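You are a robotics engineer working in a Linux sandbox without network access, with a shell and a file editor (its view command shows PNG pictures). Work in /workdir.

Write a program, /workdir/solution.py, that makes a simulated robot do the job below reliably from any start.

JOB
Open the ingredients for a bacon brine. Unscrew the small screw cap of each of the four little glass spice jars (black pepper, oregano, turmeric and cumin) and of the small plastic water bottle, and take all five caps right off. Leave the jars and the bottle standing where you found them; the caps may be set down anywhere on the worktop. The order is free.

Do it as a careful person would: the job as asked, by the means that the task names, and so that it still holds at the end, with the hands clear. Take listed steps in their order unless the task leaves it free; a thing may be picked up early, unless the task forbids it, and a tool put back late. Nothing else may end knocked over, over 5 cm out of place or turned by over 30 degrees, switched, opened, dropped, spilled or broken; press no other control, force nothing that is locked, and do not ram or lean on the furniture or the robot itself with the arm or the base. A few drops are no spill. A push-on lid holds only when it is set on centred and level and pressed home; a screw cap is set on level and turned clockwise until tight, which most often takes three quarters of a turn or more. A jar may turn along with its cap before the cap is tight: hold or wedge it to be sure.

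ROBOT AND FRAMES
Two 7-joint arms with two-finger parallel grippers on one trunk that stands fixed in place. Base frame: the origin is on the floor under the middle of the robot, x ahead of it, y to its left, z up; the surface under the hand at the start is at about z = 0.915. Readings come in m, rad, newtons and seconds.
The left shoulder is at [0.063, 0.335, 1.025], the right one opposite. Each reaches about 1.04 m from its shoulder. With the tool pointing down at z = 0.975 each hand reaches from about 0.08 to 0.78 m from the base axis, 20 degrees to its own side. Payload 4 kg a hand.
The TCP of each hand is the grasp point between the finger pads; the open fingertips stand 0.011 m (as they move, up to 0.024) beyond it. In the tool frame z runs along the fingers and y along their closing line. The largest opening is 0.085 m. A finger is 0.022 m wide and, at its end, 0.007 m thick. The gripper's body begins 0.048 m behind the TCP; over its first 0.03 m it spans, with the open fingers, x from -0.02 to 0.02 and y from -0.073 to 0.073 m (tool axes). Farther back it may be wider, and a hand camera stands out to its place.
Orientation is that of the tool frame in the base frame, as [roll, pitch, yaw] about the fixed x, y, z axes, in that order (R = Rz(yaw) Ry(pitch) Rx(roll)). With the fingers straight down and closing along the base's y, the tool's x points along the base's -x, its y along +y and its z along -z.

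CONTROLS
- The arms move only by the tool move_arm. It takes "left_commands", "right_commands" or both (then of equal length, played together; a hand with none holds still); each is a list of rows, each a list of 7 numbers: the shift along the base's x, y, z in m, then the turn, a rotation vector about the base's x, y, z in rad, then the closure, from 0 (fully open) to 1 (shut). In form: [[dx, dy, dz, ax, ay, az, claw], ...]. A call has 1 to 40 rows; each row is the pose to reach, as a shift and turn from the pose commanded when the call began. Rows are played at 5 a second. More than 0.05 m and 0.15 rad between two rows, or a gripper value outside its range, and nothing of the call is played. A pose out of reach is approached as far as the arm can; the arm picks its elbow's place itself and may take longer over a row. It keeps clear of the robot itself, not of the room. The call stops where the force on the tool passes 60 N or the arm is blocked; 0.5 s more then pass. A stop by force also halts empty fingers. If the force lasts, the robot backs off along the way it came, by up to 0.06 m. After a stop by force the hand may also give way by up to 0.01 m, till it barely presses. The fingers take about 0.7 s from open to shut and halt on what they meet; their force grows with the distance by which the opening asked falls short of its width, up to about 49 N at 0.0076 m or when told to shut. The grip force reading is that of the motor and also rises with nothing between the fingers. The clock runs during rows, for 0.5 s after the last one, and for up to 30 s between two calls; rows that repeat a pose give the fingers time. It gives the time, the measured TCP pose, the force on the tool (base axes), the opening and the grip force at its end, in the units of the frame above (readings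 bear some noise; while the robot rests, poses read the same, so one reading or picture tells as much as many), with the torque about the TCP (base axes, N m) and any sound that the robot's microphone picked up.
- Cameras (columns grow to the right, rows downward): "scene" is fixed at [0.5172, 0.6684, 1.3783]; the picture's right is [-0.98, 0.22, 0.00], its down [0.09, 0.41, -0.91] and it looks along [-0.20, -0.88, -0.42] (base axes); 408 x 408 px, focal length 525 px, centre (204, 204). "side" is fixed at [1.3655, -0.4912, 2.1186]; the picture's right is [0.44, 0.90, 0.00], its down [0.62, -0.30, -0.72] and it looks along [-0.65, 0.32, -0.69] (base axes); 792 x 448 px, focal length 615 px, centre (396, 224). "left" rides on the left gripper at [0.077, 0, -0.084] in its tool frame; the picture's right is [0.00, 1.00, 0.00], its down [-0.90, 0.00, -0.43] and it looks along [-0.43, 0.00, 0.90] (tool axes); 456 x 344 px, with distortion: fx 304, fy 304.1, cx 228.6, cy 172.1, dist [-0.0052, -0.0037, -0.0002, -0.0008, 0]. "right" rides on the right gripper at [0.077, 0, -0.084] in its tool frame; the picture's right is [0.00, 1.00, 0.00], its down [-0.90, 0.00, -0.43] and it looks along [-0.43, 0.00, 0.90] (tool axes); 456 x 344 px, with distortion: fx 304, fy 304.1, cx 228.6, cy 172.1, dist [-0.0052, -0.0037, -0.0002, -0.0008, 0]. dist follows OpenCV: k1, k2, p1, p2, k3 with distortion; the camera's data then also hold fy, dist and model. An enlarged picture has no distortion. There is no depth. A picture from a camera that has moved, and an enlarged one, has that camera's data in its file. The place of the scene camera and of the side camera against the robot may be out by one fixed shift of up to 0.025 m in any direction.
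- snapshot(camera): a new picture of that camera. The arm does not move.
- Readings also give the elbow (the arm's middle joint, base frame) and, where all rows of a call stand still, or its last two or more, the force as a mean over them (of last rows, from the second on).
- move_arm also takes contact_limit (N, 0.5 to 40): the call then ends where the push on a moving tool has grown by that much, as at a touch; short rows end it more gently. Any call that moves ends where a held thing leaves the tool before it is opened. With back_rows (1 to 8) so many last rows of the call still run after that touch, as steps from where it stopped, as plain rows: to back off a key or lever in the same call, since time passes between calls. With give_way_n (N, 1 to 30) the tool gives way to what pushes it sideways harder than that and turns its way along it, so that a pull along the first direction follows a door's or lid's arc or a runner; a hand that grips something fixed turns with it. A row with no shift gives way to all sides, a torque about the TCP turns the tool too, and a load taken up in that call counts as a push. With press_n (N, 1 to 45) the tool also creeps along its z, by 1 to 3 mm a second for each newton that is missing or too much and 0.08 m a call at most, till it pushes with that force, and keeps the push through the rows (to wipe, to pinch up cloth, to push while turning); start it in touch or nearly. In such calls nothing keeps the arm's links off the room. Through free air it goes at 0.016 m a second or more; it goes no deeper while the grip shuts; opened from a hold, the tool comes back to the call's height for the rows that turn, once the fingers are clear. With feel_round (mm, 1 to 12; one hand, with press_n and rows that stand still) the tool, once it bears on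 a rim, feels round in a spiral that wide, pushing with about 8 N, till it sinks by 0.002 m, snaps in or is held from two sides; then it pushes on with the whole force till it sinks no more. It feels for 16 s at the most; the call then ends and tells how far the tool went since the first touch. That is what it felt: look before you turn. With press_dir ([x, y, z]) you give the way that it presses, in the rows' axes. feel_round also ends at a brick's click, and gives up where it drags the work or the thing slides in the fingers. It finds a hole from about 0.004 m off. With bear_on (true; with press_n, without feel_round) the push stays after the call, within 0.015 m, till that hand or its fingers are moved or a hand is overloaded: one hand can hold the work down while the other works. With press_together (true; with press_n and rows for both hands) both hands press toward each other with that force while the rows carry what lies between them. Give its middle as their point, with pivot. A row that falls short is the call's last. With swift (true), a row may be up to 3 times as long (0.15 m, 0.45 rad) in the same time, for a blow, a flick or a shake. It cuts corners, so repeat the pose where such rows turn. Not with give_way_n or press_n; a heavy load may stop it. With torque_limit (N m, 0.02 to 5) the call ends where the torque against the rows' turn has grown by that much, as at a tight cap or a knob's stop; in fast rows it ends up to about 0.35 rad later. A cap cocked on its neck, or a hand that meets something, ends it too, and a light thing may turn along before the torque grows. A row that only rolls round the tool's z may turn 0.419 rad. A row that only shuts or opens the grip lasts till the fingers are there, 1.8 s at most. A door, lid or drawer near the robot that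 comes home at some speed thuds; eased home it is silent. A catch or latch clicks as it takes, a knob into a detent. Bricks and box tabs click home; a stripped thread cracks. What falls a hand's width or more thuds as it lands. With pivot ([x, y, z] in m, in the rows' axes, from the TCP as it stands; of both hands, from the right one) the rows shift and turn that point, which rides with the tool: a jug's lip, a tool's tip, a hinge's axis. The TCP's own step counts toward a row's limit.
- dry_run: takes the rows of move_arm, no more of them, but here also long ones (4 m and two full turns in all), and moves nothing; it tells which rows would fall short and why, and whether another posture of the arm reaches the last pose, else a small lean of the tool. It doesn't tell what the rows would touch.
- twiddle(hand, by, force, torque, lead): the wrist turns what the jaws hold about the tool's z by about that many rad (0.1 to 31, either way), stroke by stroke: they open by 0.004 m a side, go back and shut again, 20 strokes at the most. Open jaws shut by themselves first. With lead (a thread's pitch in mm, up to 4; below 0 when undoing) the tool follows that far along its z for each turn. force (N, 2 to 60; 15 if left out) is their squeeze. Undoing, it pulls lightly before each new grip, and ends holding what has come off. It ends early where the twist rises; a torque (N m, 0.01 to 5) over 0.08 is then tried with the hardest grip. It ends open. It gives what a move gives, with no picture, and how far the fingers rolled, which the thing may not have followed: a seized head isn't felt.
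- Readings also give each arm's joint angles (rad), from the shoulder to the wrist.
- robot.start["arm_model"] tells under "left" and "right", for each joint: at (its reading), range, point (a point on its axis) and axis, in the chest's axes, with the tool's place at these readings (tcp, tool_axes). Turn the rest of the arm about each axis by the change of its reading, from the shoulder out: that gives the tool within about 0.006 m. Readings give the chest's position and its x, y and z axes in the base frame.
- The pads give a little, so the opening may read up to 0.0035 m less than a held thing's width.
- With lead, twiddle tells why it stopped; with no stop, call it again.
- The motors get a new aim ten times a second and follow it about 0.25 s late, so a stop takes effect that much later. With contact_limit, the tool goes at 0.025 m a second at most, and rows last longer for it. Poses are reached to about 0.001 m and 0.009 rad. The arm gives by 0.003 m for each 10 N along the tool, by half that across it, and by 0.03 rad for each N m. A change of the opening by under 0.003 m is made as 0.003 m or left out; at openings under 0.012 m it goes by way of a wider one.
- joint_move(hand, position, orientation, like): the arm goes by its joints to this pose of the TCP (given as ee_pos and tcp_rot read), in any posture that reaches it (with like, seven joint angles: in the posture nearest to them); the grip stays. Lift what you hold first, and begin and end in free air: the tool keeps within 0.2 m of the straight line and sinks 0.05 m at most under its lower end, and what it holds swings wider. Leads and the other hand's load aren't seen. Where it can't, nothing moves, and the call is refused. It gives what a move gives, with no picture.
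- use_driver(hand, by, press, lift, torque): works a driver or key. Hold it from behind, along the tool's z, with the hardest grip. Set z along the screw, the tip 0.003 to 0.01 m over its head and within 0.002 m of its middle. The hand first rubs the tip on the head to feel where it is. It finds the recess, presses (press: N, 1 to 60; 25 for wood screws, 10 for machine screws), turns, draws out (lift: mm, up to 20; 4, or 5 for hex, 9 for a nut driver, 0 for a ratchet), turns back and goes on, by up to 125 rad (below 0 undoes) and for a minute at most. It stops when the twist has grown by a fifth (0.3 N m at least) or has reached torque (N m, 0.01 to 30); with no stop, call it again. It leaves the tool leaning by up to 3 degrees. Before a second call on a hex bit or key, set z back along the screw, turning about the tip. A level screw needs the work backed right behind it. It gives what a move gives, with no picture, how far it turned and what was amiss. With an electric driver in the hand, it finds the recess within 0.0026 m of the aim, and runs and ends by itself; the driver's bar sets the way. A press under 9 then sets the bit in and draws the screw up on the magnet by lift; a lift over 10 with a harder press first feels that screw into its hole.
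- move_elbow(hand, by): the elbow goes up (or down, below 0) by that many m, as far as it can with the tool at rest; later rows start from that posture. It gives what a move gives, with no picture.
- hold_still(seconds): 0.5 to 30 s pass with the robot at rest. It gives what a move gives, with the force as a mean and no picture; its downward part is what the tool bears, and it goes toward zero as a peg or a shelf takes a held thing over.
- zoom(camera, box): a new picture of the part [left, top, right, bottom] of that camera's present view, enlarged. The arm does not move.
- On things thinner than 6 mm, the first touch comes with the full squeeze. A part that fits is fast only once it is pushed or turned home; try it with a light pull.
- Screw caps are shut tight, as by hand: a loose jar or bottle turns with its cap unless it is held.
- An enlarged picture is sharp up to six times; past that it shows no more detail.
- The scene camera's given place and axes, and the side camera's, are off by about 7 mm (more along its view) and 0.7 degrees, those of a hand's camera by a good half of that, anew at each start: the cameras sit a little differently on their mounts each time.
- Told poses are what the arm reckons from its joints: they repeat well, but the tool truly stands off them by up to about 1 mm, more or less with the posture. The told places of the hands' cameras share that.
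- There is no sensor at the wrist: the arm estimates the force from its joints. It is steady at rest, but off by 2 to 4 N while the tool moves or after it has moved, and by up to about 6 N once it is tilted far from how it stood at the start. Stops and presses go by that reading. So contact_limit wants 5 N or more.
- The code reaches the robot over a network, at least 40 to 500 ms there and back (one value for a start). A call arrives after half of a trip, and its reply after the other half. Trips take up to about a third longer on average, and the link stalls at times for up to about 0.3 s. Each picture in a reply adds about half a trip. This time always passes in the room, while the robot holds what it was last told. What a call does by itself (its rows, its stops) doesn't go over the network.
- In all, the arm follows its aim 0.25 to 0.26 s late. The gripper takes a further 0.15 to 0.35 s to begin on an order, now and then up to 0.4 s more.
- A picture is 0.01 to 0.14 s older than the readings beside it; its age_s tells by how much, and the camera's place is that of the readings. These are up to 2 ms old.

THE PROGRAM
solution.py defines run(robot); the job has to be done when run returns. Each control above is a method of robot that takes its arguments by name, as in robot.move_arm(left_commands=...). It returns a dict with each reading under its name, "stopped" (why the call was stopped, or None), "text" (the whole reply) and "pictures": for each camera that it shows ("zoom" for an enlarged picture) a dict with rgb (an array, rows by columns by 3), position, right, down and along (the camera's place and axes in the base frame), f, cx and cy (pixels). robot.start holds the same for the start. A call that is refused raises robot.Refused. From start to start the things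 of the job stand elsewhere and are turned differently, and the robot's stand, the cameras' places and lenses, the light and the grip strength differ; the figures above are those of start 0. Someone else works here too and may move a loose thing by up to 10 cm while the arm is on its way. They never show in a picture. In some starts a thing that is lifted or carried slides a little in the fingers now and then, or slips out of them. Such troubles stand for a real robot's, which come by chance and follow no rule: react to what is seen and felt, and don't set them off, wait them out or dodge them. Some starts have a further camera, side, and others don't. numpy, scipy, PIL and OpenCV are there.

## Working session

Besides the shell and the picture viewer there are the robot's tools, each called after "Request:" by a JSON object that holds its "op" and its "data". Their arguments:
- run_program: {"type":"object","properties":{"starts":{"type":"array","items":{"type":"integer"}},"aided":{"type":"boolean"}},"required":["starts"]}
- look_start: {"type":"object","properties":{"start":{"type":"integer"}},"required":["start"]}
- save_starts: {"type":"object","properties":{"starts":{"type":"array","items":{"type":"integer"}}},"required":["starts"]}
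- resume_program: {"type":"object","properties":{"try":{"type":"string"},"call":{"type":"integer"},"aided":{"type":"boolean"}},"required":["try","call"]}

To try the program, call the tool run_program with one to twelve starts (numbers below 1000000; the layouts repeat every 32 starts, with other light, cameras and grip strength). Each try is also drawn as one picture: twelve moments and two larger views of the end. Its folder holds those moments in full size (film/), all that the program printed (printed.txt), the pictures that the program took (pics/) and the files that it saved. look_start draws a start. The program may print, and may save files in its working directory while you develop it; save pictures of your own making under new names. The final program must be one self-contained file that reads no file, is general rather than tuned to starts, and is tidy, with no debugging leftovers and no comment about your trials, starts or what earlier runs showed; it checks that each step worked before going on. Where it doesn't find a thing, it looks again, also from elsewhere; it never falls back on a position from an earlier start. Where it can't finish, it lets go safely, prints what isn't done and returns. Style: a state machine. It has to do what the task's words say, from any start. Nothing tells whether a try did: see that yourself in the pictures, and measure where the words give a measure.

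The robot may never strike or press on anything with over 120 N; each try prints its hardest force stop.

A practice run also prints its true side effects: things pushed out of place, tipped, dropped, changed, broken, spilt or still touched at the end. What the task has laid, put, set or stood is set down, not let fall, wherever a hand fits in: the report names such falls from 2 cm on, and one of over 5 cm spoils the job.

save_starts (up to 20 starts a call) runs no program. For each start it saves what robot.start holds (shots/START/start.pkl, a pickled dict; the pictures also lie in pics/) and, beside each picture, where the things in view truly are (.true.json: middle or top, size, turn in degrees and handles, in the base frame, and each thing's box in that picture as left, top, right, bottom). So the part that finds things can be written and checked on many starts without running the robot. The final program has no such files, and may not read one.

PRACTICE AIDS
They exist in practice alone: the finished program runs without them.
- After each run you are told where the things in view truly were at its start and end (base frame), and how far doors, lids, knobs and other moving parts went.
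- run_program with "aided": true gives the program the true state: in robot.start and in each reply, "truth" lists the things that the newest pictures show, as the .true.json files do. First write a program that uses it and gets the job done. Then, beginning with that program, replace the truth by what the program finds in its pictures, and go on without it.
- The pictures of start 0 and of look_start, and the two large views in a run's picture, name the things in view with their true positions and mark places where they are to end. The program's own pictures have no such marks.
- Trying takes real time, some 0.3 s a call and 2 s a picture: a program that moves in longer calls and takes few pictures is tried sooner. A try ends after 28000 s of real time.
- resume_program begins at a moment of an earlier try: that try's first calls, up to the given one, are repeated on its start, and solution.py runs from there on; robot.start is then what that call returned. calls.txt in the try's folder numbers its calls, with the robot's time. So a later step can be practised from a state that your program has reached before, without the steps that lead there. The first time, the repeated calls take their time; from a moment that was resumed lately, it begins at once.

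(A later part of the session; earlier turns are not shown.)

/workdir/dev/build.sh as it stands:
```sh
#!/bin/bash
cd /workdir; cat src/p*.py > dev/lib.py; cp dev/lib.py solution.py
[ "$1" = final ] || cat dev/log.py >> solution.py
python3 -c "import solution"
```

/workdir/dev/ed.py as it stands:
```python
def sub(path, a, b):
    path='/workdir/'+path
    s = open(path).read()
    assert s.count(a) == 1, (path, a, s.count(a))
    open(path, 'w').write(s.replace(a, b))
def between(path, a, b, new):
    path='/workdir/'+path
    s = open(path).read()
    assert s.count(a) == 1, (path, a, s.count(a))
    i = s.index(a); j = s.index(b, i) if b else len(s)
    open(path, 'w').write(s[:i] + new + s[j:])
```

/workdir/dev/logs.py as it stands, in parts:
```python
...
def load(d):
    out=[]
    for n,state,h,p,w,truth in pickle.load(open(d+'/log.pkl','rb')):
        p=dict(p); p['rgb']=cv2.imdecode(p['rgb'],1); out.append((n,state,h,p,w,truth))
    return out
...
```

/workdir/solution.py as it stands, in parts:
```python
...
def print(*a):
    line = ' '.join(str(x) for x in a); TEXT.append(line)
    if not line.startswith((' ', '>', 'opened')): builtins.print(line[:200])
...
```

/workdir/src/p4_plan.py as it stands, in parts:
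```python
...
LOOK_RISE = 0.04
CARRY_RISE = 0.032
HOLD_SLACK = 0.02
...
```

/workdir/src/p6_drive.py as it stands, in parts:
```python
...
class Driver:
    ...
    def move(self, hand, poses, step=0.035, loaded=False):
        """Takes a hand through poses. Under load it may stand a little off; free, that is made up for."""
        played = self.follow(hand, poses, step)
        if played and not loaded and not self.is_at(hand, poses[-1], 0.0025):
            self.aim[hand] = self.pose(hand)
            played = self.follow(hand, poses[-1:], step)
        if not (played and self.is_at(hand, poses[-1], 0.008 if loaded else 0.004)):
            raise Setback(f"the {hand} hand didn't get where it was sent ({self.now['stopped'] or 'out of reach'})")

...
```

```bash
cd /workdir && n=$(grep -n "^unscrew:" runs/014_start323/log.txt | cut -d: -f1); sed -n "$((n-22)),$((n+8))p" runs/014_start323/log.txt | sed 's/ q \[[^]]*\]//; s/.head pan[^]]*\].//' | cut -c1-260; for r in 323 211 228; do echo == $r; awk '/^> /{st=$2} /^> unscrew/{print} /^    #/{ if (st=="unscrew") print}' runs/014_start$r/log.txt | awk '/^>/{printf "\n"; next} {gsub(/[\[\],]/,""); if ($5!="n1" && $17>30) printf "%s z%.1f F%s|", $5, ($8*1000)%100, $12}'; echo; done
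```

```text
> hold t=215 call 111
    #112 216s move_ l n3 [0.3799, 0.1778, 0.9509] F [-0.3, 1.0, 1.8] Mz 0.13 w 0.0635 0.0 EXTRA [] 
    #113 218s move_ l n1 [0.38, 0.1776, 0.9512] F [-0.8, 0.9, 2.5] Mz 0.17 w 0.0429 52.3 EXTRA [] 
> centre t=218 call 113
    #114 219s move_ r n1 [0.4924, -0.0925, 1.2487] F [-3.2, 0.2, 1.6] Mz -0.51 w 0.0551 0.1 EXTRA [] 
    #115 223s joint r n0 [0.3801, 0.17, 1.2097] F [-1.7, -1.6, -1.2] Mz -0.04 w 0.0551 0.0 EXTRA [] 
    #116 225s move_ r n5 [0.3803, 0.1696, 1.0634] F [-1.3, 1.3, -1.2] Mz 0.02 w 0.0551 0.1 EXTRA [] 
    #119 228s move_ r n8 [0.3799, 0.1695, 1.0644] F [-0.8, 2.9, 0.2] Mz 0.03 w 0.0551 0.0 EXTRA [] 
    #122 230s move_ r n1 [0.3799, 0.1693, 1.0481] F [-1.0, 0.6, 1.0] Mz 0.15 w 0.0551 0.1 EXTRA [] 
    #123 232s move_ r n5 [0.38, 0.169, 1.0241] F [-2.6, 1.5, 0.0] Mz 0.18 w 0.0551 0.1 EXTRA [] 
    #124 233s move_ r n1 [0.3802, 0.169, 1.0246] F [-2.7, 1.4, 0.0] Mz 0.17 w 0.0551 0.1 EXTRA [] 
   centred [0.3801 0.1694] []
> unscrew t=233 call 124
    #125 234s move_ r n1 [0.3801, 0.1691, 1.0241] F [-2.6, 1.7, 0.4] Mz 0.17 w 0.0384 51.9 EXTRA [] 
    #126 237s move_ r n8 [0.3799, 0.1694, 1.0247] F [-2.6, -0.4, -0.5] Mz 0.06 w 0.0384 51.9 EXTRA [] 
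    #127 238s move_ r n1 [0.38, 0.1694, 1.0246] F [-2.0, -0.2, -0.5] Mz 0.09 w 0.0513 0.0 EXTRA [] 
    #128 240s move_ r n8 [0.3797, 0.1695, 1.0248] F [-1.2, -0.4, -0.6] Mz 0.13 w 0.0513 0.0 EXTRA [] 
    #129 242s move_ r n1 [0.3802, 0.1692, 1.0254] F [-1.3, -0.4, -0.2] Mz 0.11 w 0.0391 52.6 EXTRA [] 
    #130 244s move_ r n8 [0.38, 0.1694, 1.0259] F [-2.3, 1.1, 0.1] Mz -0.01 w 0.0391 51.8 EXTRA [] 
    #131 246s move_ r n3 [0.3804, 0.1691, 1.0377] F [-2.1, -0.1, 0.2] Mz 0.16 w 0.0391 52.5 EXTRA [] 
    #132 247s move_ r n3 [0.38, 0.1691, 1.0407] F [-0.9, -0.9, -12.9] Mz -0.12 w 0.0391 52.8 EXTRA [] 
    #133 249s move_ r n6 [0.3802, 0.1693, 1.0375] F [-4.1, -2.0, 13.0] Mz 0.32 w 0.0391 52.9 EXTRA [] 
unscrew: the right hand didn't get where it was sent (out of reach)
> recover t=249 call 133
    #134 250s move_ r n1 [0.3802, 0.1693, 1.0377] F [-1.8, 0.4, -0.3] Mz 0.0 w 0.0551 0.1 EXTRA [] 
    #135 253s move_ r n11 [0.38, 0.1695, 1.2097] F [-1.1, -1.5, -0.1] Mz 0.04 w 0.0551 0.1 EXTRA [] 
    #136 259s joint r n0 [0.4199, -0.42, 1.3605] F [-2.5, 0.3, -2.1] Mz -0.02 w 0.0551 0.1 EXTRA [] 
    #137 260s move_ l n1 [0.3799, 0.1779, 0.9512] F [-1.2, -0.1, 2.1] Mz 0.16 w 0.0627 0.0 EXTRA [] 
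    #138 264s move_ l n16 [0.3798, 0.1997, 1.2103] F [-0.5, 1.5, 0.6] Mz -0.11 w 0.0627 0.2 EXTRA [] 
> survey t=264 call 138
    #139 265s joint r n0 [0.4202, -0.4199, 1.3604] F [-3.5, -0.5, -2.9] Mz 0.0 w 0.0551 0.1 EXTRA [] 
== 323

n11 z25.2 F-0.2|n11 z26.0 F-0.5|n3 z31.1 F-14.7|n3 z26.6 F-1.4|n11 z27.5 F-0.5|n3 z32.0 F-12.6|n3 z28.1 F-2.3|n11 z28.2 F1.6|n3 z37.3 F-0.6|n3 z46.6 F-0.4|n3 z55.9 F-1.7|
n8 z24.7 F-0.5|n8 z25.9 F0.1|n3 z37.7 F0.2|n3 z40.7 F-12.9|n6 z37.5 F13.0|
n11 z25.2 F0.7|n11 z26.5 F-2.4|n3 z30.4 F-12.7|n3 z26.7 F0.0|n11 z27.4 F-1.8|n3 z31.9 F-12.7|n3 z27.6 F-2.6|n11 z28.1 F0.0|n3 z37.3 F-1.0|n3 z46.9 F0.4|n3 z56.5 F-0.6|
n11 z25.0 F1.5|n11 z25.9 F-0.2|n3 z31.6 F-10.1|n3 z26.3 F0.5|n11 z27.6 F-2.0|n3 z32.0 F-9.0|n3 z27.7 F0.3|n11 z28.1 F-0.1|n3 z36.9 F-2.9|n3 z46.7 F-2.8|n3 z56.2 F-2.6|
n13 z44.1 F-0.3|n13 z45.6 F-0.2|n3 z51.8 F-14.0|n3 z45.7 F-0.7|n13 z46.5 F-0.9|n3 z56.3 F-1.7|n3 z65.4 F-2.7|n3 z75.1 F-2.6|
n8 z24.8 F1.0|n8 z25.6 F-0.6|n3 z32.4 F-11.1|n3 z25.5 F-1.9|n8 z26.4 F-0.6|n3 z36.9 F-0.3|n3 z46.3 F-0.1|n3 z55.7 F-2.4|
== 211

n6 z24.7 F3.0|n6 z24.8 F-0.1|n6 z25.6 F-1.1|n3 z29.4 F-7.8|n3 z25.3 F0.7|n6 z26.5 F0.5|n3 z29.7 F-6.8|n3 z26.5 F0.8|n6 z26.8 F-0.5|n3 z30.4 F-7.2|n3 z26.7 F0.5|n6 z27.2 F-0.4|n3 z30.6 F-7.4|n3 z27.3 F-0.2|n6 z27.8 F-1.2|n3 z36.1 F-2.8|n3 z46.3 F-0.6|n3 z56.3 F-2.3|
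n6 z24.3 F0.9|n6 z24.8 F0.9|n6 z25.2 F0.8|n3 z29.5 F-7.2|n3 z25.5 F-2.1|n6 z26.3 F2.4|n3 z30.8 F-8.1|n3 z27.3 F-1.2|n6 z27.0 F2.0|n3 z30.6 F-5.8|n3 z26.9 F3.1|n6 z26.8 F2.3|n3 z31.5 F-6.4|n3 z27.1 F-0.9|n6 z28.1 F3.7|n3 z36.4 F-0.9|n3 z46.2 F-0.6|n3 z55.5 F0.2|
n11 z24.7 F0.6|n11 z26.3 F0.3|n3 z32.8 F-8.0|n3 z27.7 F-1.5|n11 z27.3 F-1.6|n3 z32.5 F-5.5|n3 z39.4 F-12.0|n5 z28.2 F-0.8|n11 z27.9 F1.3|n3 z37.1 F-3.0|n3 z46.3 F-0.9|n3 z56.2 F-1.3|
n11 z25.2 F0.5|n11 z26.4 F0.9|n3 z32.7 F-7.6|n3 z26.7 F-1.7|n11 z27.2 F-0.5|n3 z33.6 F-8.5|n3 z28.0 F-0.6|n11 z28.3 F0.2|n3 z37.4 F-1.7|n3 z46.6 F0.8|n3 z55.9 F0.6|
n13 z43.3 F-0.4|n13 z44.6 F-0.3|n3 z50.6 F-10.0|n3 z44.7 F-2.5|n13 z46.5 F0.2|n3 z55.1 F-0.9|n3 z64.8 F-3.0|n3 z74.0 F-1.6|
== 228

n11 z25.5 F1.9|n11 z26.6 F1.0|n3 z31.3 F-6.0|n3 z26.7 F1.4|n11 z28.0 F3.8|n3 z32.7 F-5.5|n3 z28.0 F3.1|n11 z28.5 F3.2|n3 z35.8 F-1.1|n3 z45.8 F0.8|n3 z56.2 F1.0|
n13 z44.0 F0.6|n13 z45.9 F1.1|n3 z51.2 F-9.6|n3 z45.8 F-1.7|n13 z47.0 F0.8|n3 z55.6 F0.5|n3 z64.9 F0.3|n3 z74.7 F1.2|
n11 z25.0 F-1.6|n11 z25.9 F-1.3|n3 z32.4 F-11.1|n3 z26.2 F-4.2|n11 z27.0 F-1.2|n3 z33.2 F-10.6|n3 z27.5 F-2.7|n11 z28.3 F-0.6|n3 z37.0 F-1.0|n3 z46.6 F-0.8|n3 z55.6 F-1.0|
n11 z25.5 F0.5|n11 z26.7 F1.5|n3 z32.8 F-7.1|n3 z26.6 F-0.4|n11 z27.8 F1.4|n3 z33.6 F-6.9|n3 z27.7 F-1.2|n11 z28.3 F0.8|n3 z37.0 F0.5|n3 z46.3 F0.8|n3 z56.2 F0.3|
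n11 z25.3 F-0.3|n11 z26.4 F-1.3|n3 z32.8 F-11.8|n3 z26.4 F-1.2|n11 z27.8 F-1.2|n3 z33.6 F-10.9|n3 z27.6 F-1.5|n11 z28.4 F-0.4|n3 z37.5 F-1.2|n3 z46.6 F-1.5|n3 z55.6 F-1.1|
```

```bash
cd /workdir && cat > /tmp/e.py <<'E'
import sys; sys.path.insert(0,'dev')
from ed import *
sub('src/p4_plan.py','CARRY_RISE = 0.032','CARRY_RISE = 0.04')
sub('src/p6_drive.py',"or 'out of reach'})","or 'it fell short'})")
E
python3 /tmp/e.py && dev/build.sh final && cat src/p1_kin.py src/p2_model.py && awk 'length>120{print FILENAME": "FNR}' solution.py; python3 - <<'E'
import ast,re,collections
s=open('/workdir/solution.py').read(); t=ast.parse(s)
names=collections.Counter(re.findall(r'[A-Za-z_]\w*',s))
for n in ast.walk(t):
    if isinstance(n,(ast.FunctionDef,ast.ClassDef)) and names[n.name]<2: print('unused def',n.name)
    if isinstance(n,ast.alias) and names[(n.asname or n.name)]<2: print('unused import',n.name)
    if isinstance(n,ast.Name) and isinstance(n.ctx,ast.Store) and names[n.id]<2: print('unused name',n.id)
    if isinstance(n,ast.Attribute) and isinstance(n.ctx,ast.Store) and names[n.attr]<2: print('unused attr',n.attr)
for f in ast.walk(t):
    if isinstance(f,ast.FunctionDef):
        st={n.id for n in ast.walk(f) if isinstance(n,ast.Name) and isinstance(n.ctx,ast.Store)}|{a.arg for a in f.args.args}
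        ld={n.id for n in ast.walk(f) if isinstance(n,ast.Name) and isinstance(n.ctx,ast.Load)}
        u=st-ld-{'_','self'}
        if u: print(f.name,'unused locals',u)
E
```

```text
# ---------------------------------------------------------------- poses and kinematics

def unit(vector):
    return np.asarray(vector, float) / np.linalg.norm(vector)


def heading(angle):
    return np.array([np.cos(angle), np.sin(angle), 0.0])


def turn(rotation_vector):
    return Rotation.from_rotvec(rotation_vector).as_matrix()


def frame(z, x):
    """Axes with the given z, and x as near to the given one as it can be."""
    z = unit(z)
    x = unit(x - z * np.dot(x, z))
    return np.column_stack([x, np.cross(z, x), z])


def facing_down(roll, lean):
    """Tool axes with the fingers down, the camera toward the heading roll and the wrist leant that way."""
    return frame(-UP * np.cos(lean) - heading(roll) * np.sin(lean), heading(roll))


def blend(start, end, count):
    """Poses in equal steps after start, up to end."""
    twist = Rotation.from_matrix(end[1] @ start[1].T).as_rotvec()
    return [(start[0] + (end[0] - start[0]) * share, turn(twist * share) @ start[1])
            for share in np.arange(1, count + 1) / count]


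class Arm:
    """Forward and inverse kinematics of one arm, for many postures at a time."""

    def __init__(self, start, hand):
        model = start["arm_model"][hand]
        chest, chest_axes = np.array(start["chest position"]), np.array(start["chest axes"])
        self.limit = np.array(model["range"])
        self.points = np.array(model["point"]) @ chest_axes + chest
        self.axes = np.array([unit(axis) for axis in np.array(model["axis"]) @ chest_axes])
        self.tcp = np.array(model["tcp"]) @ chest_axes + chest
        self.tool = (np.array(model["tool_axes"]) @ chest_axes).T
        self.tcp, self.tool, self.points, self.axes = (
            part[0] for part in self.forward(-np.array(model["at"])))
        self.upper = np.linalg.norm(self.points[3] - self.points[1])
        self.lower = np.linalg.norm(self.points[5] - self.points[3])
        self.wrist = (self.points[5] - self.tcp) @ self.tool

    def forward(self, joints):
        """TCP, tool axes, joint places and joint axes."""
        joints = np.atleast_2d(joints)
        spin, shift = np.tile(np.eye(3), (len(joints), 1, 1)), np.zeros((len(joints), 3))
        places, axes = [], []
        for point, axis, angle in zip(self.points, self.axes, joints.T):
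            places.append(spin @ point + shift)
            axes.append(spin @ axis)
            spin = spin @ turn(np.outer(angle, axis))
            shift = places[-1] - spin @ point
        return spin @ self.tcp + shift, spin @ self.tool, np.stack(places, 1), np.stack(axes, 1)

    def inverse(self, poses):
        """Elbow-up joints (pose, wrist branch, joint) and their room to the limits, in rad."""
        tools = np.array([pose[1] for pose in poses])
        wrists = np.array([pose[0] for pose in poses]) + tools @ self.wrist
        reach = wrists - self.points[1]
        cosine = ((reach ** 2).sum(1) - self.upper ** 2 - self.lower ** 2) / (2 * self.upper * self.lower)
        joints = np.zeros((len(poses), 7))
        joints[:, 0] = np.arctan2(reach[:, 1], reach[:, 0]) * self.axes[0, 2]
        joints[:, 3] = bend = np.arccos(np.clip(cosine, -0.95, 0.99))
        joints[:, 1] = (np.arctan2(np.hypot(reach[:, 0], reach[:, 1]), reach[:, 2])
                        - np.arctan2(self.lower * np.sin(bend), self.upper + self.lower * np.cos(bend)))
        moving = [0, 1, 3]
        for _ in range(4):
            _, _, places, axes = self.forward(joints)
            slope = np.cross(axes[:, moving], places[:, 5:6] - places[:, moving])
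            step = np.linalg.solve(slope @ slope.transpose(0, 2, 1) + 1e-5 * np.eye(3),
                                   slope @ (wrists - places[:, 5])[..., None])
            joints[:, moving] += np.clip(step[..., 0], -0.3, 0.3)
        _, straight, places, _ = self.forward(joints)
        basis = frame(self.axes[4], np.cross(self.axes[5], self.axes[4]))
        rest = basis.T @ self.tool @ straight.transpose(0, 2, 1) @ tools @ self.tool.T @ basis
        joints[:, 4] = np.arctan2(rest[:, 1, 2], rest[:, 0, 2])
        joints[:, 5] = np.arccos(np.clip(rest[:, 2, 2], -1, 1))
        joints[:, 6] = np.arctan2(rest[:, 2, 1], -rest[:, 2, 0]) * np.sign(self.axes[4] @ self.axes[6])
        flipped = joints * [1, 1, 1, 1, 1, -1, 1] + [0, 0, 0, 0, np.pi, 0, np.pi]
        joints = (np.stack([joints, flipped], 1) + np.pi) % (2 * np.pi) - np.pi
        spare = np.array([0.3, 0.1, 0.3, 0.05, 0.25, 0.0, 0.3])
        room = (np.minimum(joints - self.limit[:, 0], self.limit[:, 1] - joints) - spare).min(2)
        room = np.minimum(room, np.minimum(joints[..., 3] - 0.25, np.abs(joints[..., 5]) - 0.25))
        room[np.linalg.norm(wrists - places[:, 5], axis=1) > 0.002] = -1.0
        return joints, room


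# ---------------------------------------------------------------- clearances

def fingertip(opening):
    """How far the fingertips stand beyond the TCP at an opening."""
    return np.sqrt(0.0572 ** 2 - (opening / 2 - 0.0062) ** 2) - 0.0332


def box_skin(*spans):
    """Points about 1 cm apart on the faces of a box."""
    ticks = [np.linspace(low, high, int(np.ceil(abs(high - low) / 0.011)) + 1) for low, high in spans]
    grid = np.array(list(product(*ticks)))
    return grid[((grid == grid.min(0)) | (grid == grid.max(0))).any(1)]


@lru_cache(maxsize=None)
def hand_shape(opening):
    """The hand as rows of x, y, z and radius in the tool frame."""
    half, tip = opening / 2, fingertip(opening)
    finger = np.vstack([
        box_skin((-0.011, 0.011), (half, half + 0.0075), (tip - 0.038, tip)),
        box_skin((-0.011, 0.011), (half + 0.007, half + 0.014), (tip - 0.046, tip - 0.006)),
        box_skin((-0.015, 0.015), (half + 0.008, half + 0.033), (tip - 0.056, tip - 0.046)),
        box_skin((-0.019, 0.019), (0.0, min(half + 0.04, 0.076)), (tip - 0.075, -0.048)),
        box_skin((-0.019, 0.019), (0.0, np.clip(half + 0.033, 0.067, 0.074)), (-0.098, tip - 0.075)),
        box_skin((-0.018, 0.018), (half, half + 0.01), (-0.048, tip - 0.044))])
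    camera = box_skin((-0.013, 0.013), (-0.017, 0.017), (-0.013, 0.013)) @ turn([0, 0.4445, 0])
    collar = [0.038 * heading(angle) + z * UP for angle in np.arange(20) * np.pi / 10 for z in (-0.105, -0.117)]
    skin = np.vstack([
        finger, finger * [1, -1, 1], camera + [0.081, 0.0, -0.101], collar,
        box_skin((-0.055, -0.031), (-0.018, 0.018), (-0.123, -0.086)),
        box_skin((0.035, 0.079), (-0.045, 0.045), (-0.170, -0.140))])
    wrist = [(0, 0, z, 0.04) for z in np.arange(-0.135, -0.25, -0.02)] + [(0, 0, -0.275, 0.05), (0, 0, -0.31, 0.062)]
    return np.vstack([np.column_stack([skin, np.zeros(len(skin))]), [(0.052, 0, -0.118, 0.012)], wrist])


def hand_body(pose, opening):
    shape = hand_shape(round(opening, 3))
    return np.column_stack([shape[:, :3] @ pose[1].T + pose[0], shape[:, 3]])


def arm_body(arm, joints, opening):
    """The whole arm as balls; the links are padded, since the robot picks its own elbow."""
    tcp, tool, places, _ = (part[0] for part in arm.forward(joints))
    links = np.vstack([np.linspace(places[1], places[3], 7), np.linspace(places[3], places[5], 8)[1:-1]])
    radii = np.interp(np.arange(len(links)), [0, 6, 12], [0.065, 0.085, 0.058])
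    return np.vstack([hand_body((tcp, tool), opening), np.column_stack([links, radii])])


class Solid:
    """A body that tells how far other bodies are from it, up to 10 cm."""

    def __init__(self, body):
        self.skin = cKDTree(body[body[:, 3] == 0, :3])
        self.balls = body[body[:, 3] > 0]

    def gap(self, body):
        to_skin = self.skin.query(body[:, :3], distance_upper_bound=0.19)[0]
        to_balls = (np.linalg.norm(body[:, None, :3] - self.balls[:, :3], axis=2) - self.balls[:, 3]).min(1)
        return min(0.1, (np.minimum(to_skin, to_balls) - body[:, 3]).min())


class Room:
    """What an arm has to clear: the worktop, the clutter round it, the trunk and some things."""

    def __init__(self, worktop, things):
        self.worktop = worktop
        self.cylinders = np.array([(0.0, 0.0, 0.05, 1.7)] + [row for thing in things for row in thing.cylinders()])

    def gap(self, body):
        x, y, radius, top = self.cylinders.T
        beside = np.column_stack([np.hypot(body[:, :1] - x, body[:, 1:2] - y) - radius,
                                  self.worktop.to_clutter(body)])
        above = body[:, 2:3] - np.append(top, TABLE_Z + Worktop.CLUTTER_HEIGHT)
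        gaps = np.hypot(np.maximum(beside, 0), np.maximum(above, 0)) + np.minimum(np.maximum(beside, above), 0)
        to_table = body[:, 2] - TABLE_Z + 0.01
        to_side = np.maximum(0.70 - np.abs(body[:, 1]), body[:, 2] - 1.35)
        return (np.minimum(gaps.min(1), np.minimum(to_table, to_side)) - body[:, 3]).min()

unused def __str__
```

Request:
{"op": "run_program", "data": {"starts": [400,401,402,403,404,405,406,407,408,409,410,411]}}

```text
start 400: the program ran to its end; ended at 810 s after 387 calls; force stops 0; side effects: none; picture: runs/015_start400/film.png
truly, at the start (base frame, m): spice jar middle [0.429, 0.002, 0.965], turned -131.0 degrees; spice jar middle [0.32, 0.293, 0.965], turned -84.0 degrees; spice jar middle [0.492, 0.121, 0.965], turned 35.0 degrees; spice jar middle [0.49, -0.189, 0.965], turned 9.0 degrees; water bottle middle [0.427, -0.395, 1.021], turned 66.0 degrees; lid middle [0.32, 0.293, 1.009], turned -84.0 degrees; lid middle [0.492, 0.121, 1.009], turned 35.0 degrees; lid middle [0.49, -0.189, 1.009], turned 9.0 degrees; lid middle [0.429, 0.002, 1.009], turned -131.0 degrees; lid middle [0.427, -0.395, 1.125], turned 66.0 degrees
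truly, at the end (base frame, m): spice jar middle [0.429, 0.001, 0.965], turned -131.0 degrees; spice jar middle [0.32, 0.293, 0.965], turned -84.0 degrees; spice jar middle [0.492, 0.121, 0.965], turned 35.0 degrees; spice jar middle [0.49, -0.189, 0.965], turned 9.0 degrees; water bottle middle [0.427, -0.395, 1.021], turned 66.0 degrees; lid middle [0.414, 0.327, 0.924], turned -79.0 degrees
truly, parts that move: disposer button slides from 0 (shut) to 6 (open) mm: -0 at the start, -0 to -0 on the way, -0 at the end; soap pump slides from 0 (shut) to 14 (open) mm: -0 at the start, -0 to -0 on the way, -0 at the end
opened the green-capped spice jar at [0.49, 0.12]
opened the orange-capped spice jar at [0.43, 0.0]
opened the yellow-capped spice jar at [0.49, -0.19]
opened the yellow-capped water bottle at [0.43, -0.39]
opened the yellow-capped spice jar at [0.32, 0.29]
All five caps are off and lie on the worktop.

start 401: the program ran to its end; ended at 853 s after 398 calls; force stops 0; side effects: none; picture: runs/015_start401/film.png
truly, at the start (base frame, m): spice jar middle [0.429, 0.1, 0.965], turned 21.0 degrees; spice jar middle [0.558, 0.367, 0.965], turned 172.0 degrees; spice jar middle [0.5, 0.257, 0.965], turned 28.0 degrees; spice jar middle [0.472, -0.142, 0.965], turned 146.0 degrees; water bottle middle [0.608, -0.203, 1.021], turned 90.0 degrees; lid middle [0.472, -0.142, 1.009], turned 146.0 degrees; lid middle [0.429, 0.1, 1.009], turned 21.0 degrees; lid middle [0.608, -0.203, 1.125], turned 90.0 degrees; lid middle [0.5, 0.257, 1.009], turned 28.0 degrees; lid middle [0.558, 0.367, 1.009], turned 172.0 degrees
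truly, at the end (base frame, m): spice jar middle [0.429, 0.1, 0.965], turned 21.0 degrees; spice jar middle [0.558, 0.368, 0.965], turned 172.0 degrees; spice jar middle [0.5, 0.258, 0.965], turned 29.0 degrees; spice jar middle [0.472, -0.142, 0.965], turned 146.0 degrees; water bottle middle [0.608, -0.203, 1.021], turned 90.0 degrees; lid middle [0.423, 0.321, 0.924], turned 12.0 degrees
truly, parts that move: soap pump slides from 0 (shut) to 14 (open) mm: -0 at the start, -0 to -0 on the way, -0 at the end; soap spout collar turns from 0 (shut) to 60 (open) degrees: 0 at the start, 0 to 0 on the way, 0 at the end
opened the green-capped spice jar at [0.5, 0.26]
opened the yellow-capped spice jar at [0.61, 0.37]
opened the yellow-capped spice jar at [0.47, -0.14]
opened the yellow-capped water bottle at [0.61, -0.2]
opened the orange-capped spice jar at [0.43, 0.1]
All five caps are off and lie on the worktop.

start 402: the program ran to its end; ended at 734 s after 377 calls; force stops 0; side effects: none; picture: runs/015_start402/film.png
truly, at the start (base frame, m): spice jar middle [0.343, -0.025, 0.965], turned -37.0 degrees; spice jar middle [0.419, 0.278, 0.965], turned -47.0 degrees; spice jar middle [0.324, 0.112, 0.965], turned 179.0 degrees; spice jar middle [0.403, -0.177, 0.965], turned -42.0 degrees; water bottle middle [0.418, -0.396, 1.021], turned 25.0 degrees; lid middle [0.324, 0.112, 1.009], turned 179.0 degrees; lid middle [0.403, -0.177, 1.009], turned -42.0 degrees; lid middle [0.418, -0.396, 1.125], turned 25.0 degrees; lid middle [0.343, -0.025, 1.009], turned -37.0 degrees; lid middle [0.419, 0.278, 1.009], turned -47.0 degrees
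truly, at the end (base frame, m): spice jar middle [0.342, -0.025, 0.965], turned -37.0 degrees; spice jar middle [0.419, 0.278, 0.965], turned -47.0 degrees; spice jar middle [0.322, 0.112, 0.965], turned 179.0 degrees; spice jar middle [0.402, -0.176, 0.965], turned -37.0 degrees; water bottle middle [0.416, -0.396, 1.021], turned 25.0 degrees; lid middle [0.402, 0.377, 0.924], turned -108.0 degrees
opened the green-capped spice jar at [0.32, 0.11]
opened the orange-capped spice jar at [0.34, -0.02]
opened the yellow-capped spice jar at [0.4, -0.18]
opened the yellow-capped spice jar at [0.42, 0.28]
opened the yellow-capped water bottle at [0.42, -0.39]
All five caps are off and lie on the worktop.

start 403: the program ran to its end; ended at 720 s after 394 calls; force stops 0; side effects: none; picture: runs/015_start403/film.png
truly, at the start (base frame, m): spice jar middle [0.682, 0.049, 0.965], turned -139.0 degrees; spice jar middle [0.539, 0.357, 0.965], turned -67.0 degrees; spice jar middle [0.677, 0.206, 0.965], turned 148.0 degrees; spice jar middle [0.657, -0.04, 0.965], turned 119.0 degrees; water bottle middle [0.611, -0.259, 1.021], turned 135.0 degrees; lid middle [0.611, -0.259, 1.125], turned 135.0 degrees; lid middle [0.539, 0.357, 1.009], turned -67.0 degrees; lid middle [0.657, -0.04, 1.009], turned 119.0 degrees; lid middle [0.677, 0.206, 1.009], turned 148.0 degrees; lid middle [0.682, 0.049, 1.009], turned -139.0 degrees
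truly, at the end (base frame, m): spice jar middle [0.682, 0.049, 0.965], turned -138.0 degrees; spice jar middle [0.539, 0.358, 0.965], turned -66.0 degrees; spice jar middle [0.677, 0.206, 0.965], turned 147.0 degrees; spice jar middle [0.656, -0.04, 0.965], turned 119.0 degrees; water bottle middle [0.611, -0.259, 1.021], turned 135.0 degrees
truly, parts that move: disposer button slides from 0 (shut) to 6 (open) mm: -0 at the start, -0 to -0 on the way, -0 at the end
opened the yellow-capped spice jar at [0.66, -0.04]
opened the orange-capped spice jar at [0.68, 0.05]
opened the green-capped spice jar at [0.68, 0.21]
opened the yellow-capped spice jar at [0.54, 0.36]
opened the yellow-capped water bottle at [0.61, -0.26]
All five caps are off and lie on the worktop.

start 404: the program ran to its end; ended at 758 s after 371 calls; force stops 0; side effects: none; picture: runs/015_start404/film.png
truly, at the start (base frame, m): spice jar middle [0.599, 0.032, 0.965], turned 111.0 degrees; spice jar middle [0.51, 0.312, 0.965], turned 66.0 degrees; spice jar middle [0.584, 0.141, 0.965], turned 73.0 degrees; spice jar middle [0.597, -0.136, 0.965], turned 4.0 degrees; water bottle middle [0.439, -0.256, 1.021], turned -18.0 degrees; lid middle [0.439, -0.256, 1.125], turned -18.0 degrees; lid middle [0.51, 0.312, 1.009], turned 66.0 degrees; lid middle [0.597, -0.136, 1.009], turned 4.0 degrees; lid middle [0.584, 0.141, 1.009], turned 73.0 degrees; lid middle [0.599, 0.032, 1.009], turned 111.0 degrees
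truly, at the end (base frame, m): spice jar middle [0.599, 0.032, 0.965], turned 111.0 degrees; spice jar middle [0.51, 0.312, 0.965], turned 66.0 degrees; spice jar middle [0.584, 0.14, 0.965], turned 72.0 degrees; spice jar middle [0.597, -0.136, 0.965], turned 4.0 degrees; water bottle middle [0.439, -0.256, 1.021], turned -17.0 degrees
opened the green-capped spice jar at [0.58, 0.14]
opened the orange-capped spice jar at [0.6, 0.03]
opened the yellow-capped spice jar at [0.6, -0.14]
opened the yellow-capped spice jar at [0.51, 0.31]
opened the yellow-capped water bottle at [0.44, -0.26]
All five caps are off and lie on the worktop.

start 405: the program ran to its end; ended at 849 s after 404 calls; force stops 0; side effects: none; picture: runs/015_start405/film.png
truly, at the start (base frame, m): spice jar middle [0.375, 0.011, 0.965], turned -89.0 degrees; spice jar middle [0.597, 0.229, 0.965], turned 35.0 degrees; spice jar middle [0.519, 0.202, 0.965], turned 112.0 degrees; spice jar middle [0.462, -0.089, 0.965], turned -154.0 degrees; water bottle middle [0.546, -0.252, 1.021], turned 159.0 degrees; lid middle [0.462, -0.089, 1.009], turned -154.0 degrees; lid middle [0.375, 0.011, 1.009], turned -89.0 degrees; lid middle [0.546, -0.252, 1.125], turned 159.0 degrees; lid middle [0.519, 0.202, 1.009], turned 112.0 degrees; lid middle [0.597, 0.229, 1.009], turned 35.0 degrees
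truly, at the end (base frame, m): spice jar middle [0.375, 0.012, 0.965], turned -86.0 degrees; spice jar middle [0.596, 0.229, 0.965], turned 34.0 degrees; spice jar middle [0.519, 0.203, 0.965], turned 113.0 degrees; spice jar middle [0.461, -0.089, 0.965], turned -155.0 degrees; water bottle middle [0.546, -0.253, 1.021], turned 159.0 degrees
opened the yellow-capped spice jar at [0.59, 0.23]
opened the green-capped spice jar at [0.52, 0.2]
opened the yellow-capped spice jar at [0.46, -0.09]
opened the orange-capped spice jar at [0.37, 0.01]
opened the yellow-capped water bottle at [0.55, -0.25]
All five caps are off and lie on the worktop.

start 406: the program ran to its end; ended at 751 s after 390 calls; force stops 0; side effects: none; picture: runs/015_start406/film.png
truly, at the start (base frame, m): spice jar middle [0.554, -0.065, 0.965], turned 127.0 degrees; spice jar middle [0.651, 0.265, 0.965], turned 106.0 degrees; spice jar middle [0.544, 0.19, 0.965], turned 48.0 degrees; spice jar middle [0.444, -0.127, 0.965], turned -52.0 degrees; water bottle middle [0.466, -0.245, 1.021], turned -166.0 degrees; lid middle [0.466, -0.245, 1.125], turned -166.0 degrees; lid middle [0.444, -0.127, 1.009], turned -52.0 degrees; lid middle [0.544, 0.19, 1.009], turned 48.0 degrees; lid middle [0.554, -0.065, 1.009], turned 127.0 degrees; lid middle [0.651, 0.265, 1.009], turned 106.0 degrees
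truly, at the end (base frame, m): spice jar middle [0.554, -0.065, 0.965], turned 127.0 degrees; spice jar middle [0.651, 0.265, 0.965], turned 106.0 degrees; spice jar middle [0.544, 0.19, 0.965], turned 48.0 degrees; spice jar middle [0.445, -0.127, 0.965], turned -51.0 degrees; water bottle middle [0.466, -0.245, 1.021], turned -166.0 degrees
opened the yellow-capped spice jar at [0.45, -0.13]
opened the yellow-capped water bottle at [0.47, -0.25]
opened the orange-capped spice jar at [0.56, -0.07]
opened the yellow-capped spice jar at [0.65, 0.26]
opened the green-capped spice jar at [0.54, 0.19]
All five caps are off and lie on the worktop.

start 407: the program ran to its end; ended at 668 s after 366 calls; force stops 0; side effects: none; picture: runs/015_start407/film.png
truly, at the start (base frame, m): spice jar middle [0.516, 0.002, 0.965], turned 147.0 degrees; spice jar middle [0.418, 0.268, 0.965], turned -24.0 degrees; spice jar middle [0.474, 0.169, 0.965], turned 66.0 degrees; spice jar middle [0.581, -0.171, 0.965], turned 10.0 degrees; water bottle middle [0.39, -0.318, 1.021], turned -6.0 degrees; lid middle [0.39, -0.318, 1.125], turned -6.0 degrees; lid middle [0.474, 0.169, 1.009], turned 66.0 degrees; lid middle [0.418, 0.268, 1.009], turned -24.0 degrees; lid middle [0.516, 0.002, 1.009], turned 147.0 degrees; lid middle [0.581, -0.171, 1.009], turned 10.0 degrees
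truly, at the end (base frame, m): spice jar middle [0.516, 0.003, 0.965], turned 148.0 degrees; spice jar middle [0.417, 0.269, 0.965], turned -23.0 degrees; spice jar middle [0.473, 0.17, 0.965], turned 66.0 degrees; spice jar middle [0.58, -0.17, 0.965], turned 14.0 degrees; water bottle middle [0.39, -0.318, 1.021], turned -6.0 degrees; lid middle [0.467, -0.382, 0.921], turned -44.0 degrees; lid middle [0.494, 0.335, 0.924], turned -82.0 degrees
opened the green-capped spice jar at [0.47, 0.17]
opened the yellow-capped spice jar at [0.42, 0.27]
opened the orange-capped spice jar at [0.52, 0.0]
opened the yellow-capped spice jar at [0.58, -0.17]
opened the yellow-capped water bottle at [0.39, -0.32]
All five caps are off and lie on the worktop.

start 408: the program ran to its end; ended at 837 s after 438 calls; force stops 0; side effects: none; picture: runs/015_start408/film.png
truly, at the start (base frame, m): spice jar middle [0.485, -0.009, 0.965], turned -54.0 degrees; spice jar middle [0.602, 0.145, 0.965], turned -168.0 degrees; spice jar middle [0.678, 0.103, 0.965], turned -158.0 degrees; spice jar middle [0.57, -0.078, 0.965], turned 97.0 degrees; water bottle middle [0.456, -0.098, 1.021], turned 64.0 degrees; lid middle [0.456, -0.098, 1.125], turned 64.0 degrees; lid middle [0.485, -0.009, 1.009], turned -54.0 degrees; lid middle [0.57, -0.078, 1.009], turned 97.0 degrees; lid middle [0.602, 0.145, 1.009], turned -168.0 degrees; lid middle [0.678, 0.103, 1.009], turned -158.0 degrees
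truly, at the end (base frame, m): spice jar middle [0.484, -0.009, 0.965], turned -54.0 degrees; spice jar middle [0.602, 0.145, 0.965], turned -167.0 degrees; spice jar middle [0.677, 0.103, 0.965], turned -158.0 degrees; spice jar middle [0.569, -0.078, 0.965], turned 97.0 degrees; water bottle middle [0.455, -0.098, 1.021], turned 64.0 degrees
opened the yellow-capped spice jar at [0.6, 0.14]
approach: something has been moved
opened the yellow-capped water bottle at [0.45, -0.1]
opened the orange-capped spice jar at [0.48, -0.01]
opened the yellow-capped spice jar at [0.57, -0.08]
opened the green-capped spice jar at [0.68, 0.1]
All five caps are off and lie on the worktop.

start 409: the program ran to its end; ended at 843 s after 440 calls; force stops 0; side effects: none; picture: runs/015_start409/film.png
truly, at the start (base frame, m): spice jar middle [0.619, 0.013, 0.965], turned 53.0 degrees; spice jar middle [0.624, 0.322, 0.965], turned -119.0 degrees; spice jar middle [0.689, 0.099, 0.965], turned 9.0 degrees; spice jar middle [0.622, -0.216, 0.965], turned -130.0 degrees; water bottle middle [0.67, -0.304, 1.021], turned -122.0 degrees; lid middle [0.622, -0.216, 1.009], turned -130.0 degrees; lid middle [0.619, 0.013, 1.009], turned 53.0 degrees; lid middle [0.67, -0.304, 1.125], turned -122.0 degrees; lid middle [0.624, 0.322, 1.009], turned -119.0 degrees; lid middle [0.689, 0.099, 1.009], turned 9.0 degrees
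truly, at the end (base frame, m): spice jar middle [0.618, 0.013, 0.965], turned 53.0 degrees; spice jar middle [0.624, 0.322, 0.965], turned -118.0 degrees; spice jar middle [0.689, 0.099, 0.965], turned 9.0 degrees; spice jar middle [0.622, -0.217, 0.965], turned -131.0 degrees; water bottle middle [0.67, -0.304, 1.021], turned -121.0 degrees
truly, parts that move: disposer button slides from 0 (shut) to 6 (open) mm: -0 at the start, -0 to -0 on the way, -0 at the end
opened the yellow-capped spice jar at [0.62, -0.22]
set_down: the load has slipped out of the right hand
opened the orange-capped spice jar at [0.62, 0.01]
opened the green-capped spice jar at [0.69, 0.1]
opened the yellow-capped spice jar at [0.62, 0.32]
All five caps are off and lie on the worktop.

start 410: the program ran to its end; ended at 795 s after 402 calls; force stops 0; side effects: none; picture: runs/015_start410/film.png
truly, at the start (base frame, m): spice jar middle [0.584, -0.088, 0.965], turned -37.0 degrees; spice jar middle [0.673, 0.242, 0.965], turned -48.0 degrees; spice jar middle [0.52, 0.126, 0.965], turned 54.0 degrees; spice jar middle [0.683, -0.242, 0.965], turned 164.0 degrees; water bottle middle [0.582, -0.429, 1.021], turned 129.0 degrees; lid middle [0.52, 0.126, 1.009], turned 54.0 degrees; lid middle [0.582, -0.429, 1.125], turned 129.0 degrees; lid middle [0.584, -0.088, 1.009], turned -37.0 degrees; lid middle [0.673, 0.242, 1.009], turned -48.0 degrees; lid middle [0.683, -0.242, 1.009], turned 164.0 degrees
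truly, at the end (base frame, m): spice jar middle [0.584, -0.087, 0.965], turned -37.0 degrees; spice jar middle [0.673, 0.242, 0.965], turned -47.0 degrees; spice jar middle [0.52, 0.127, 0.965], turned 55.0 degrees; spice jar middle [0.684, -0.241, 0.965], turned 165.0 degrees; water bottle middle [0.582, -0.429, 1.021], turned 129.0 degrees
truly, parts that move: disposer button slides from 0 (shut) to 6 (open) mm: -0 at the start, -0 to -0 on the way, -0 at the end
opened the orange-capped spice jar at [0.58, -0.09]
opened the yellow-capped spice jar at [0.68, -0.24]
opened the green-capped spice jar at [0.52, 0.13]
opened the yellow-capped spice jar at [0.67, 0.24]
approach: no clear way for the left arm
opened the yellow-capped water bottle at [0.58, -0.43]
All five caps are off and lie on the worktop.

start 411: the program ran to its end; ended at 698 s after 372 calls; force stops 0; side effects: none; picture: runs/015_start411/film.png
truly, at the start (base frame, m): spice jar middle [0.55, -0.107, 0.965], turned 89.0 degrees; spice jar middle [0.397, 0.127, 0.965], turned 69.0 degrees; spice jar middle [0.631, 0.06, 0.965], turned -164.0 degrees; spice jar middle [0.384, -0.186, 0.965], turned 30.0 degrees; water bottle middle [0.571, -0.323, 1.021], turned 65.0 degrees; lid middle [0.397, 0.127, 1.009], turned 69.0 degrees; lid middle [0.384, -0.186, 1.009], turned 30.0 degrees; lid middle [0.571, -0.323, 1.125], turned 65.0 degrees; lid middle [0.55, -0.107, 1.009], turned 89.0 degrees; lid middle [0.631, 0.06, 1.009], turned -164.0 degrees
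truly, at the end (base frame, m): spice jar middle [0.549, -0.109, 0.965], turned 87.0 degrees; spice jar middle [0.396, 0.128, 0.965], turned 74.0 degrees; spice jar middle [0.632, 0.06, 0.965], turned -164.0 degrees; spice jar middle [0.382, -0.185, 0.965], turned 29.0 degrees; water bottle middle [0.571, -0.324, 1.021], turned 65.0 degrees
truly, parts that move: disposer button slides from 0 (shut) to 6 (open) mm: -0 at the start, -0 to -0 on the way, -0 at the end
opened the yellow-capped spice jar at [0.38, -0.18]
opened the orange-capped spice jar at [0.55, -0.11]
opened the green-capped spice jar at [0.63, 0.06]
opened the yellow-capped water bottle at [0.57, -0.32]
opened the yellow-capped spice jar at [0.4, 0.13]
All five caps are off and lie on the worktop.
```

```bash
cd /workdir && ls runs/015_start409 runs/015_start409/film; ls runs/015_start409/pics | tail -20; cat runs/015_start409/printed.txt; tail -30 runs/015_start409/calls.txt | cut -c1-150
```

```text
runs/015_start409:
calls.txt
film
film.png
pics
printed.txt
solution.py

runs/015_start409/film:
00_0s.png
01_42s.png
02_71s.png
03_105s.png
04_151s.png
05_197s.png
06_273s.png
07_351s.png
08_488s.png
09_674s.png
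10_750s.png
11_843s.png
420_right.json
420_right.png
427_left.json
427_left.png
430_left.json
430_left.png
461_left.json
461_left.png
473_left.json
473_left.png
476_left.json
476_left.png
479_left.json
479_left.png
484_right.json
484_right.png
487_right.json
487_right.png
491_right.json
491_right.png
opened the yellow-capped spice jar at [0.62, -0.22]
set_down: the load has slipped out of the right hand
opened the orange-capped spice jar at [0.62, 0.01]
opened the green-capped spice jar at [0.69, 0.1]
opened the yellow-capped spice jar at [0.62, 0.32]
All five caps are off and lie on the worktop.
410 759.2 s snapshot
411 760.3 s move_arm
412 762.8 s move_arm
413 769.0 s joint_move
414 770.3 s move_arm
415 774.2 s move_arm
416 777.9 s joint_move
417 783.4 s joint_move
418 784.9 s move_arm
419 788.0 s joint_move
420 789.2 s hold_still
421 789.3 s snapshot
422 794.8 s joint_move
423 796.0 s hold_still
424 796.2 s snapshot
425 802.7 s joint_move
426 803.9 s hold_still
427 804.1 s snapshot
428 813.1 s joint_move
429 814.6 s move_arm
430 817.8 s joint_move
431 819.0 s hold_still
432 819.1 s snapshot
433 824.7 s joint_move
434 825.9 s hold_still
435 826.1 s snapshot
436 832.6 s joint_move
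437 833.8 s hold_still
438 834.0 s snapshot
439 843.0 s joint_move
```

View /workdir/runs/015_start409/film.png

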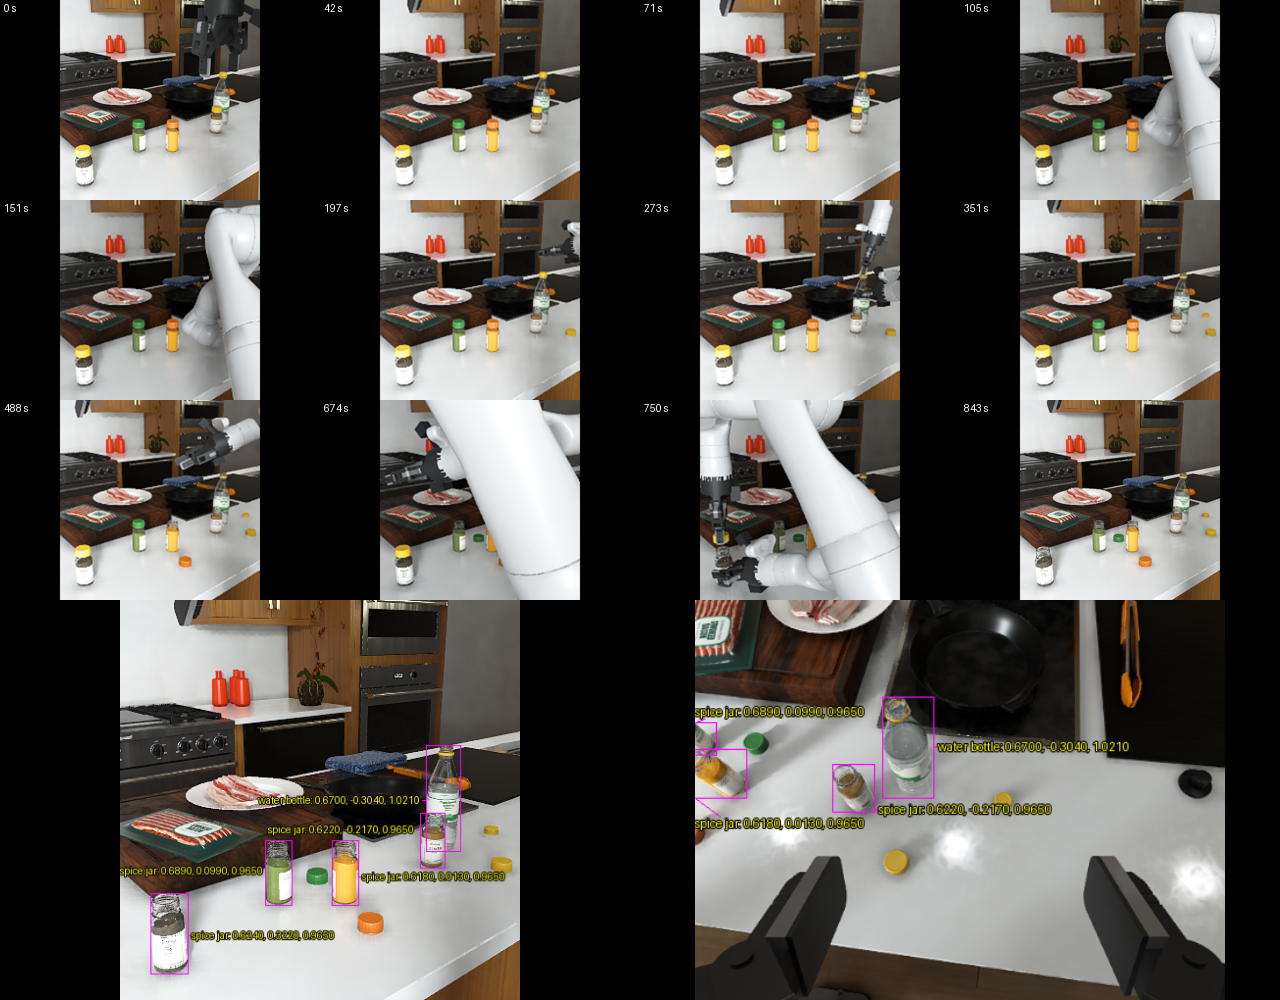

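```bash
cd /workdir && cat > dev/ends.py <<'E'
import sys,glob,json,cv2,numpy as np,os
tiles=[]
for d in sys.argv[1:]:
    ps=sorted(glob.glob(d+'/pics/*.png'),key=lambda p:int(os.path.basename(p).split('_')[0]))
    row=[]
    for h in ('left','right'):
        c=[p for p in ps if p.endswith(h+'.png')][-6:]
        def eye(p): 
            j=json.load(open(p[:-4]+'.json')); return np.array(j['position'])
        want=np.array([0.43,0.34 if h=='left' else -0.34,1.49])
        p=[p for p in c if np.linalg.norm(eye(p)-want)<0.02][-1]
        row.append(cv2.imread(p))
    t=np.hstack(row); cv2.putText(t,d[5:],(5,20),0,0.7,(0,0,255),2); tiles.append(t)
while len(tiles)%2: tiles.append(tiles[0]*0)
cv2.imwrite('dev/m.png',np.vstack([np.hstack(tiles[i:i+2]) for i in range(0,len(tiles),2)]))
E
python3 dev/ends.py runs/015_start40[0-5] && cp dev/m.png dev/m1.png && python3 dev/ends.py runs/015_start40[6-9] runs/015_start41* && cp dev/m.png dev/m2.png
```

```text
(no output)
```

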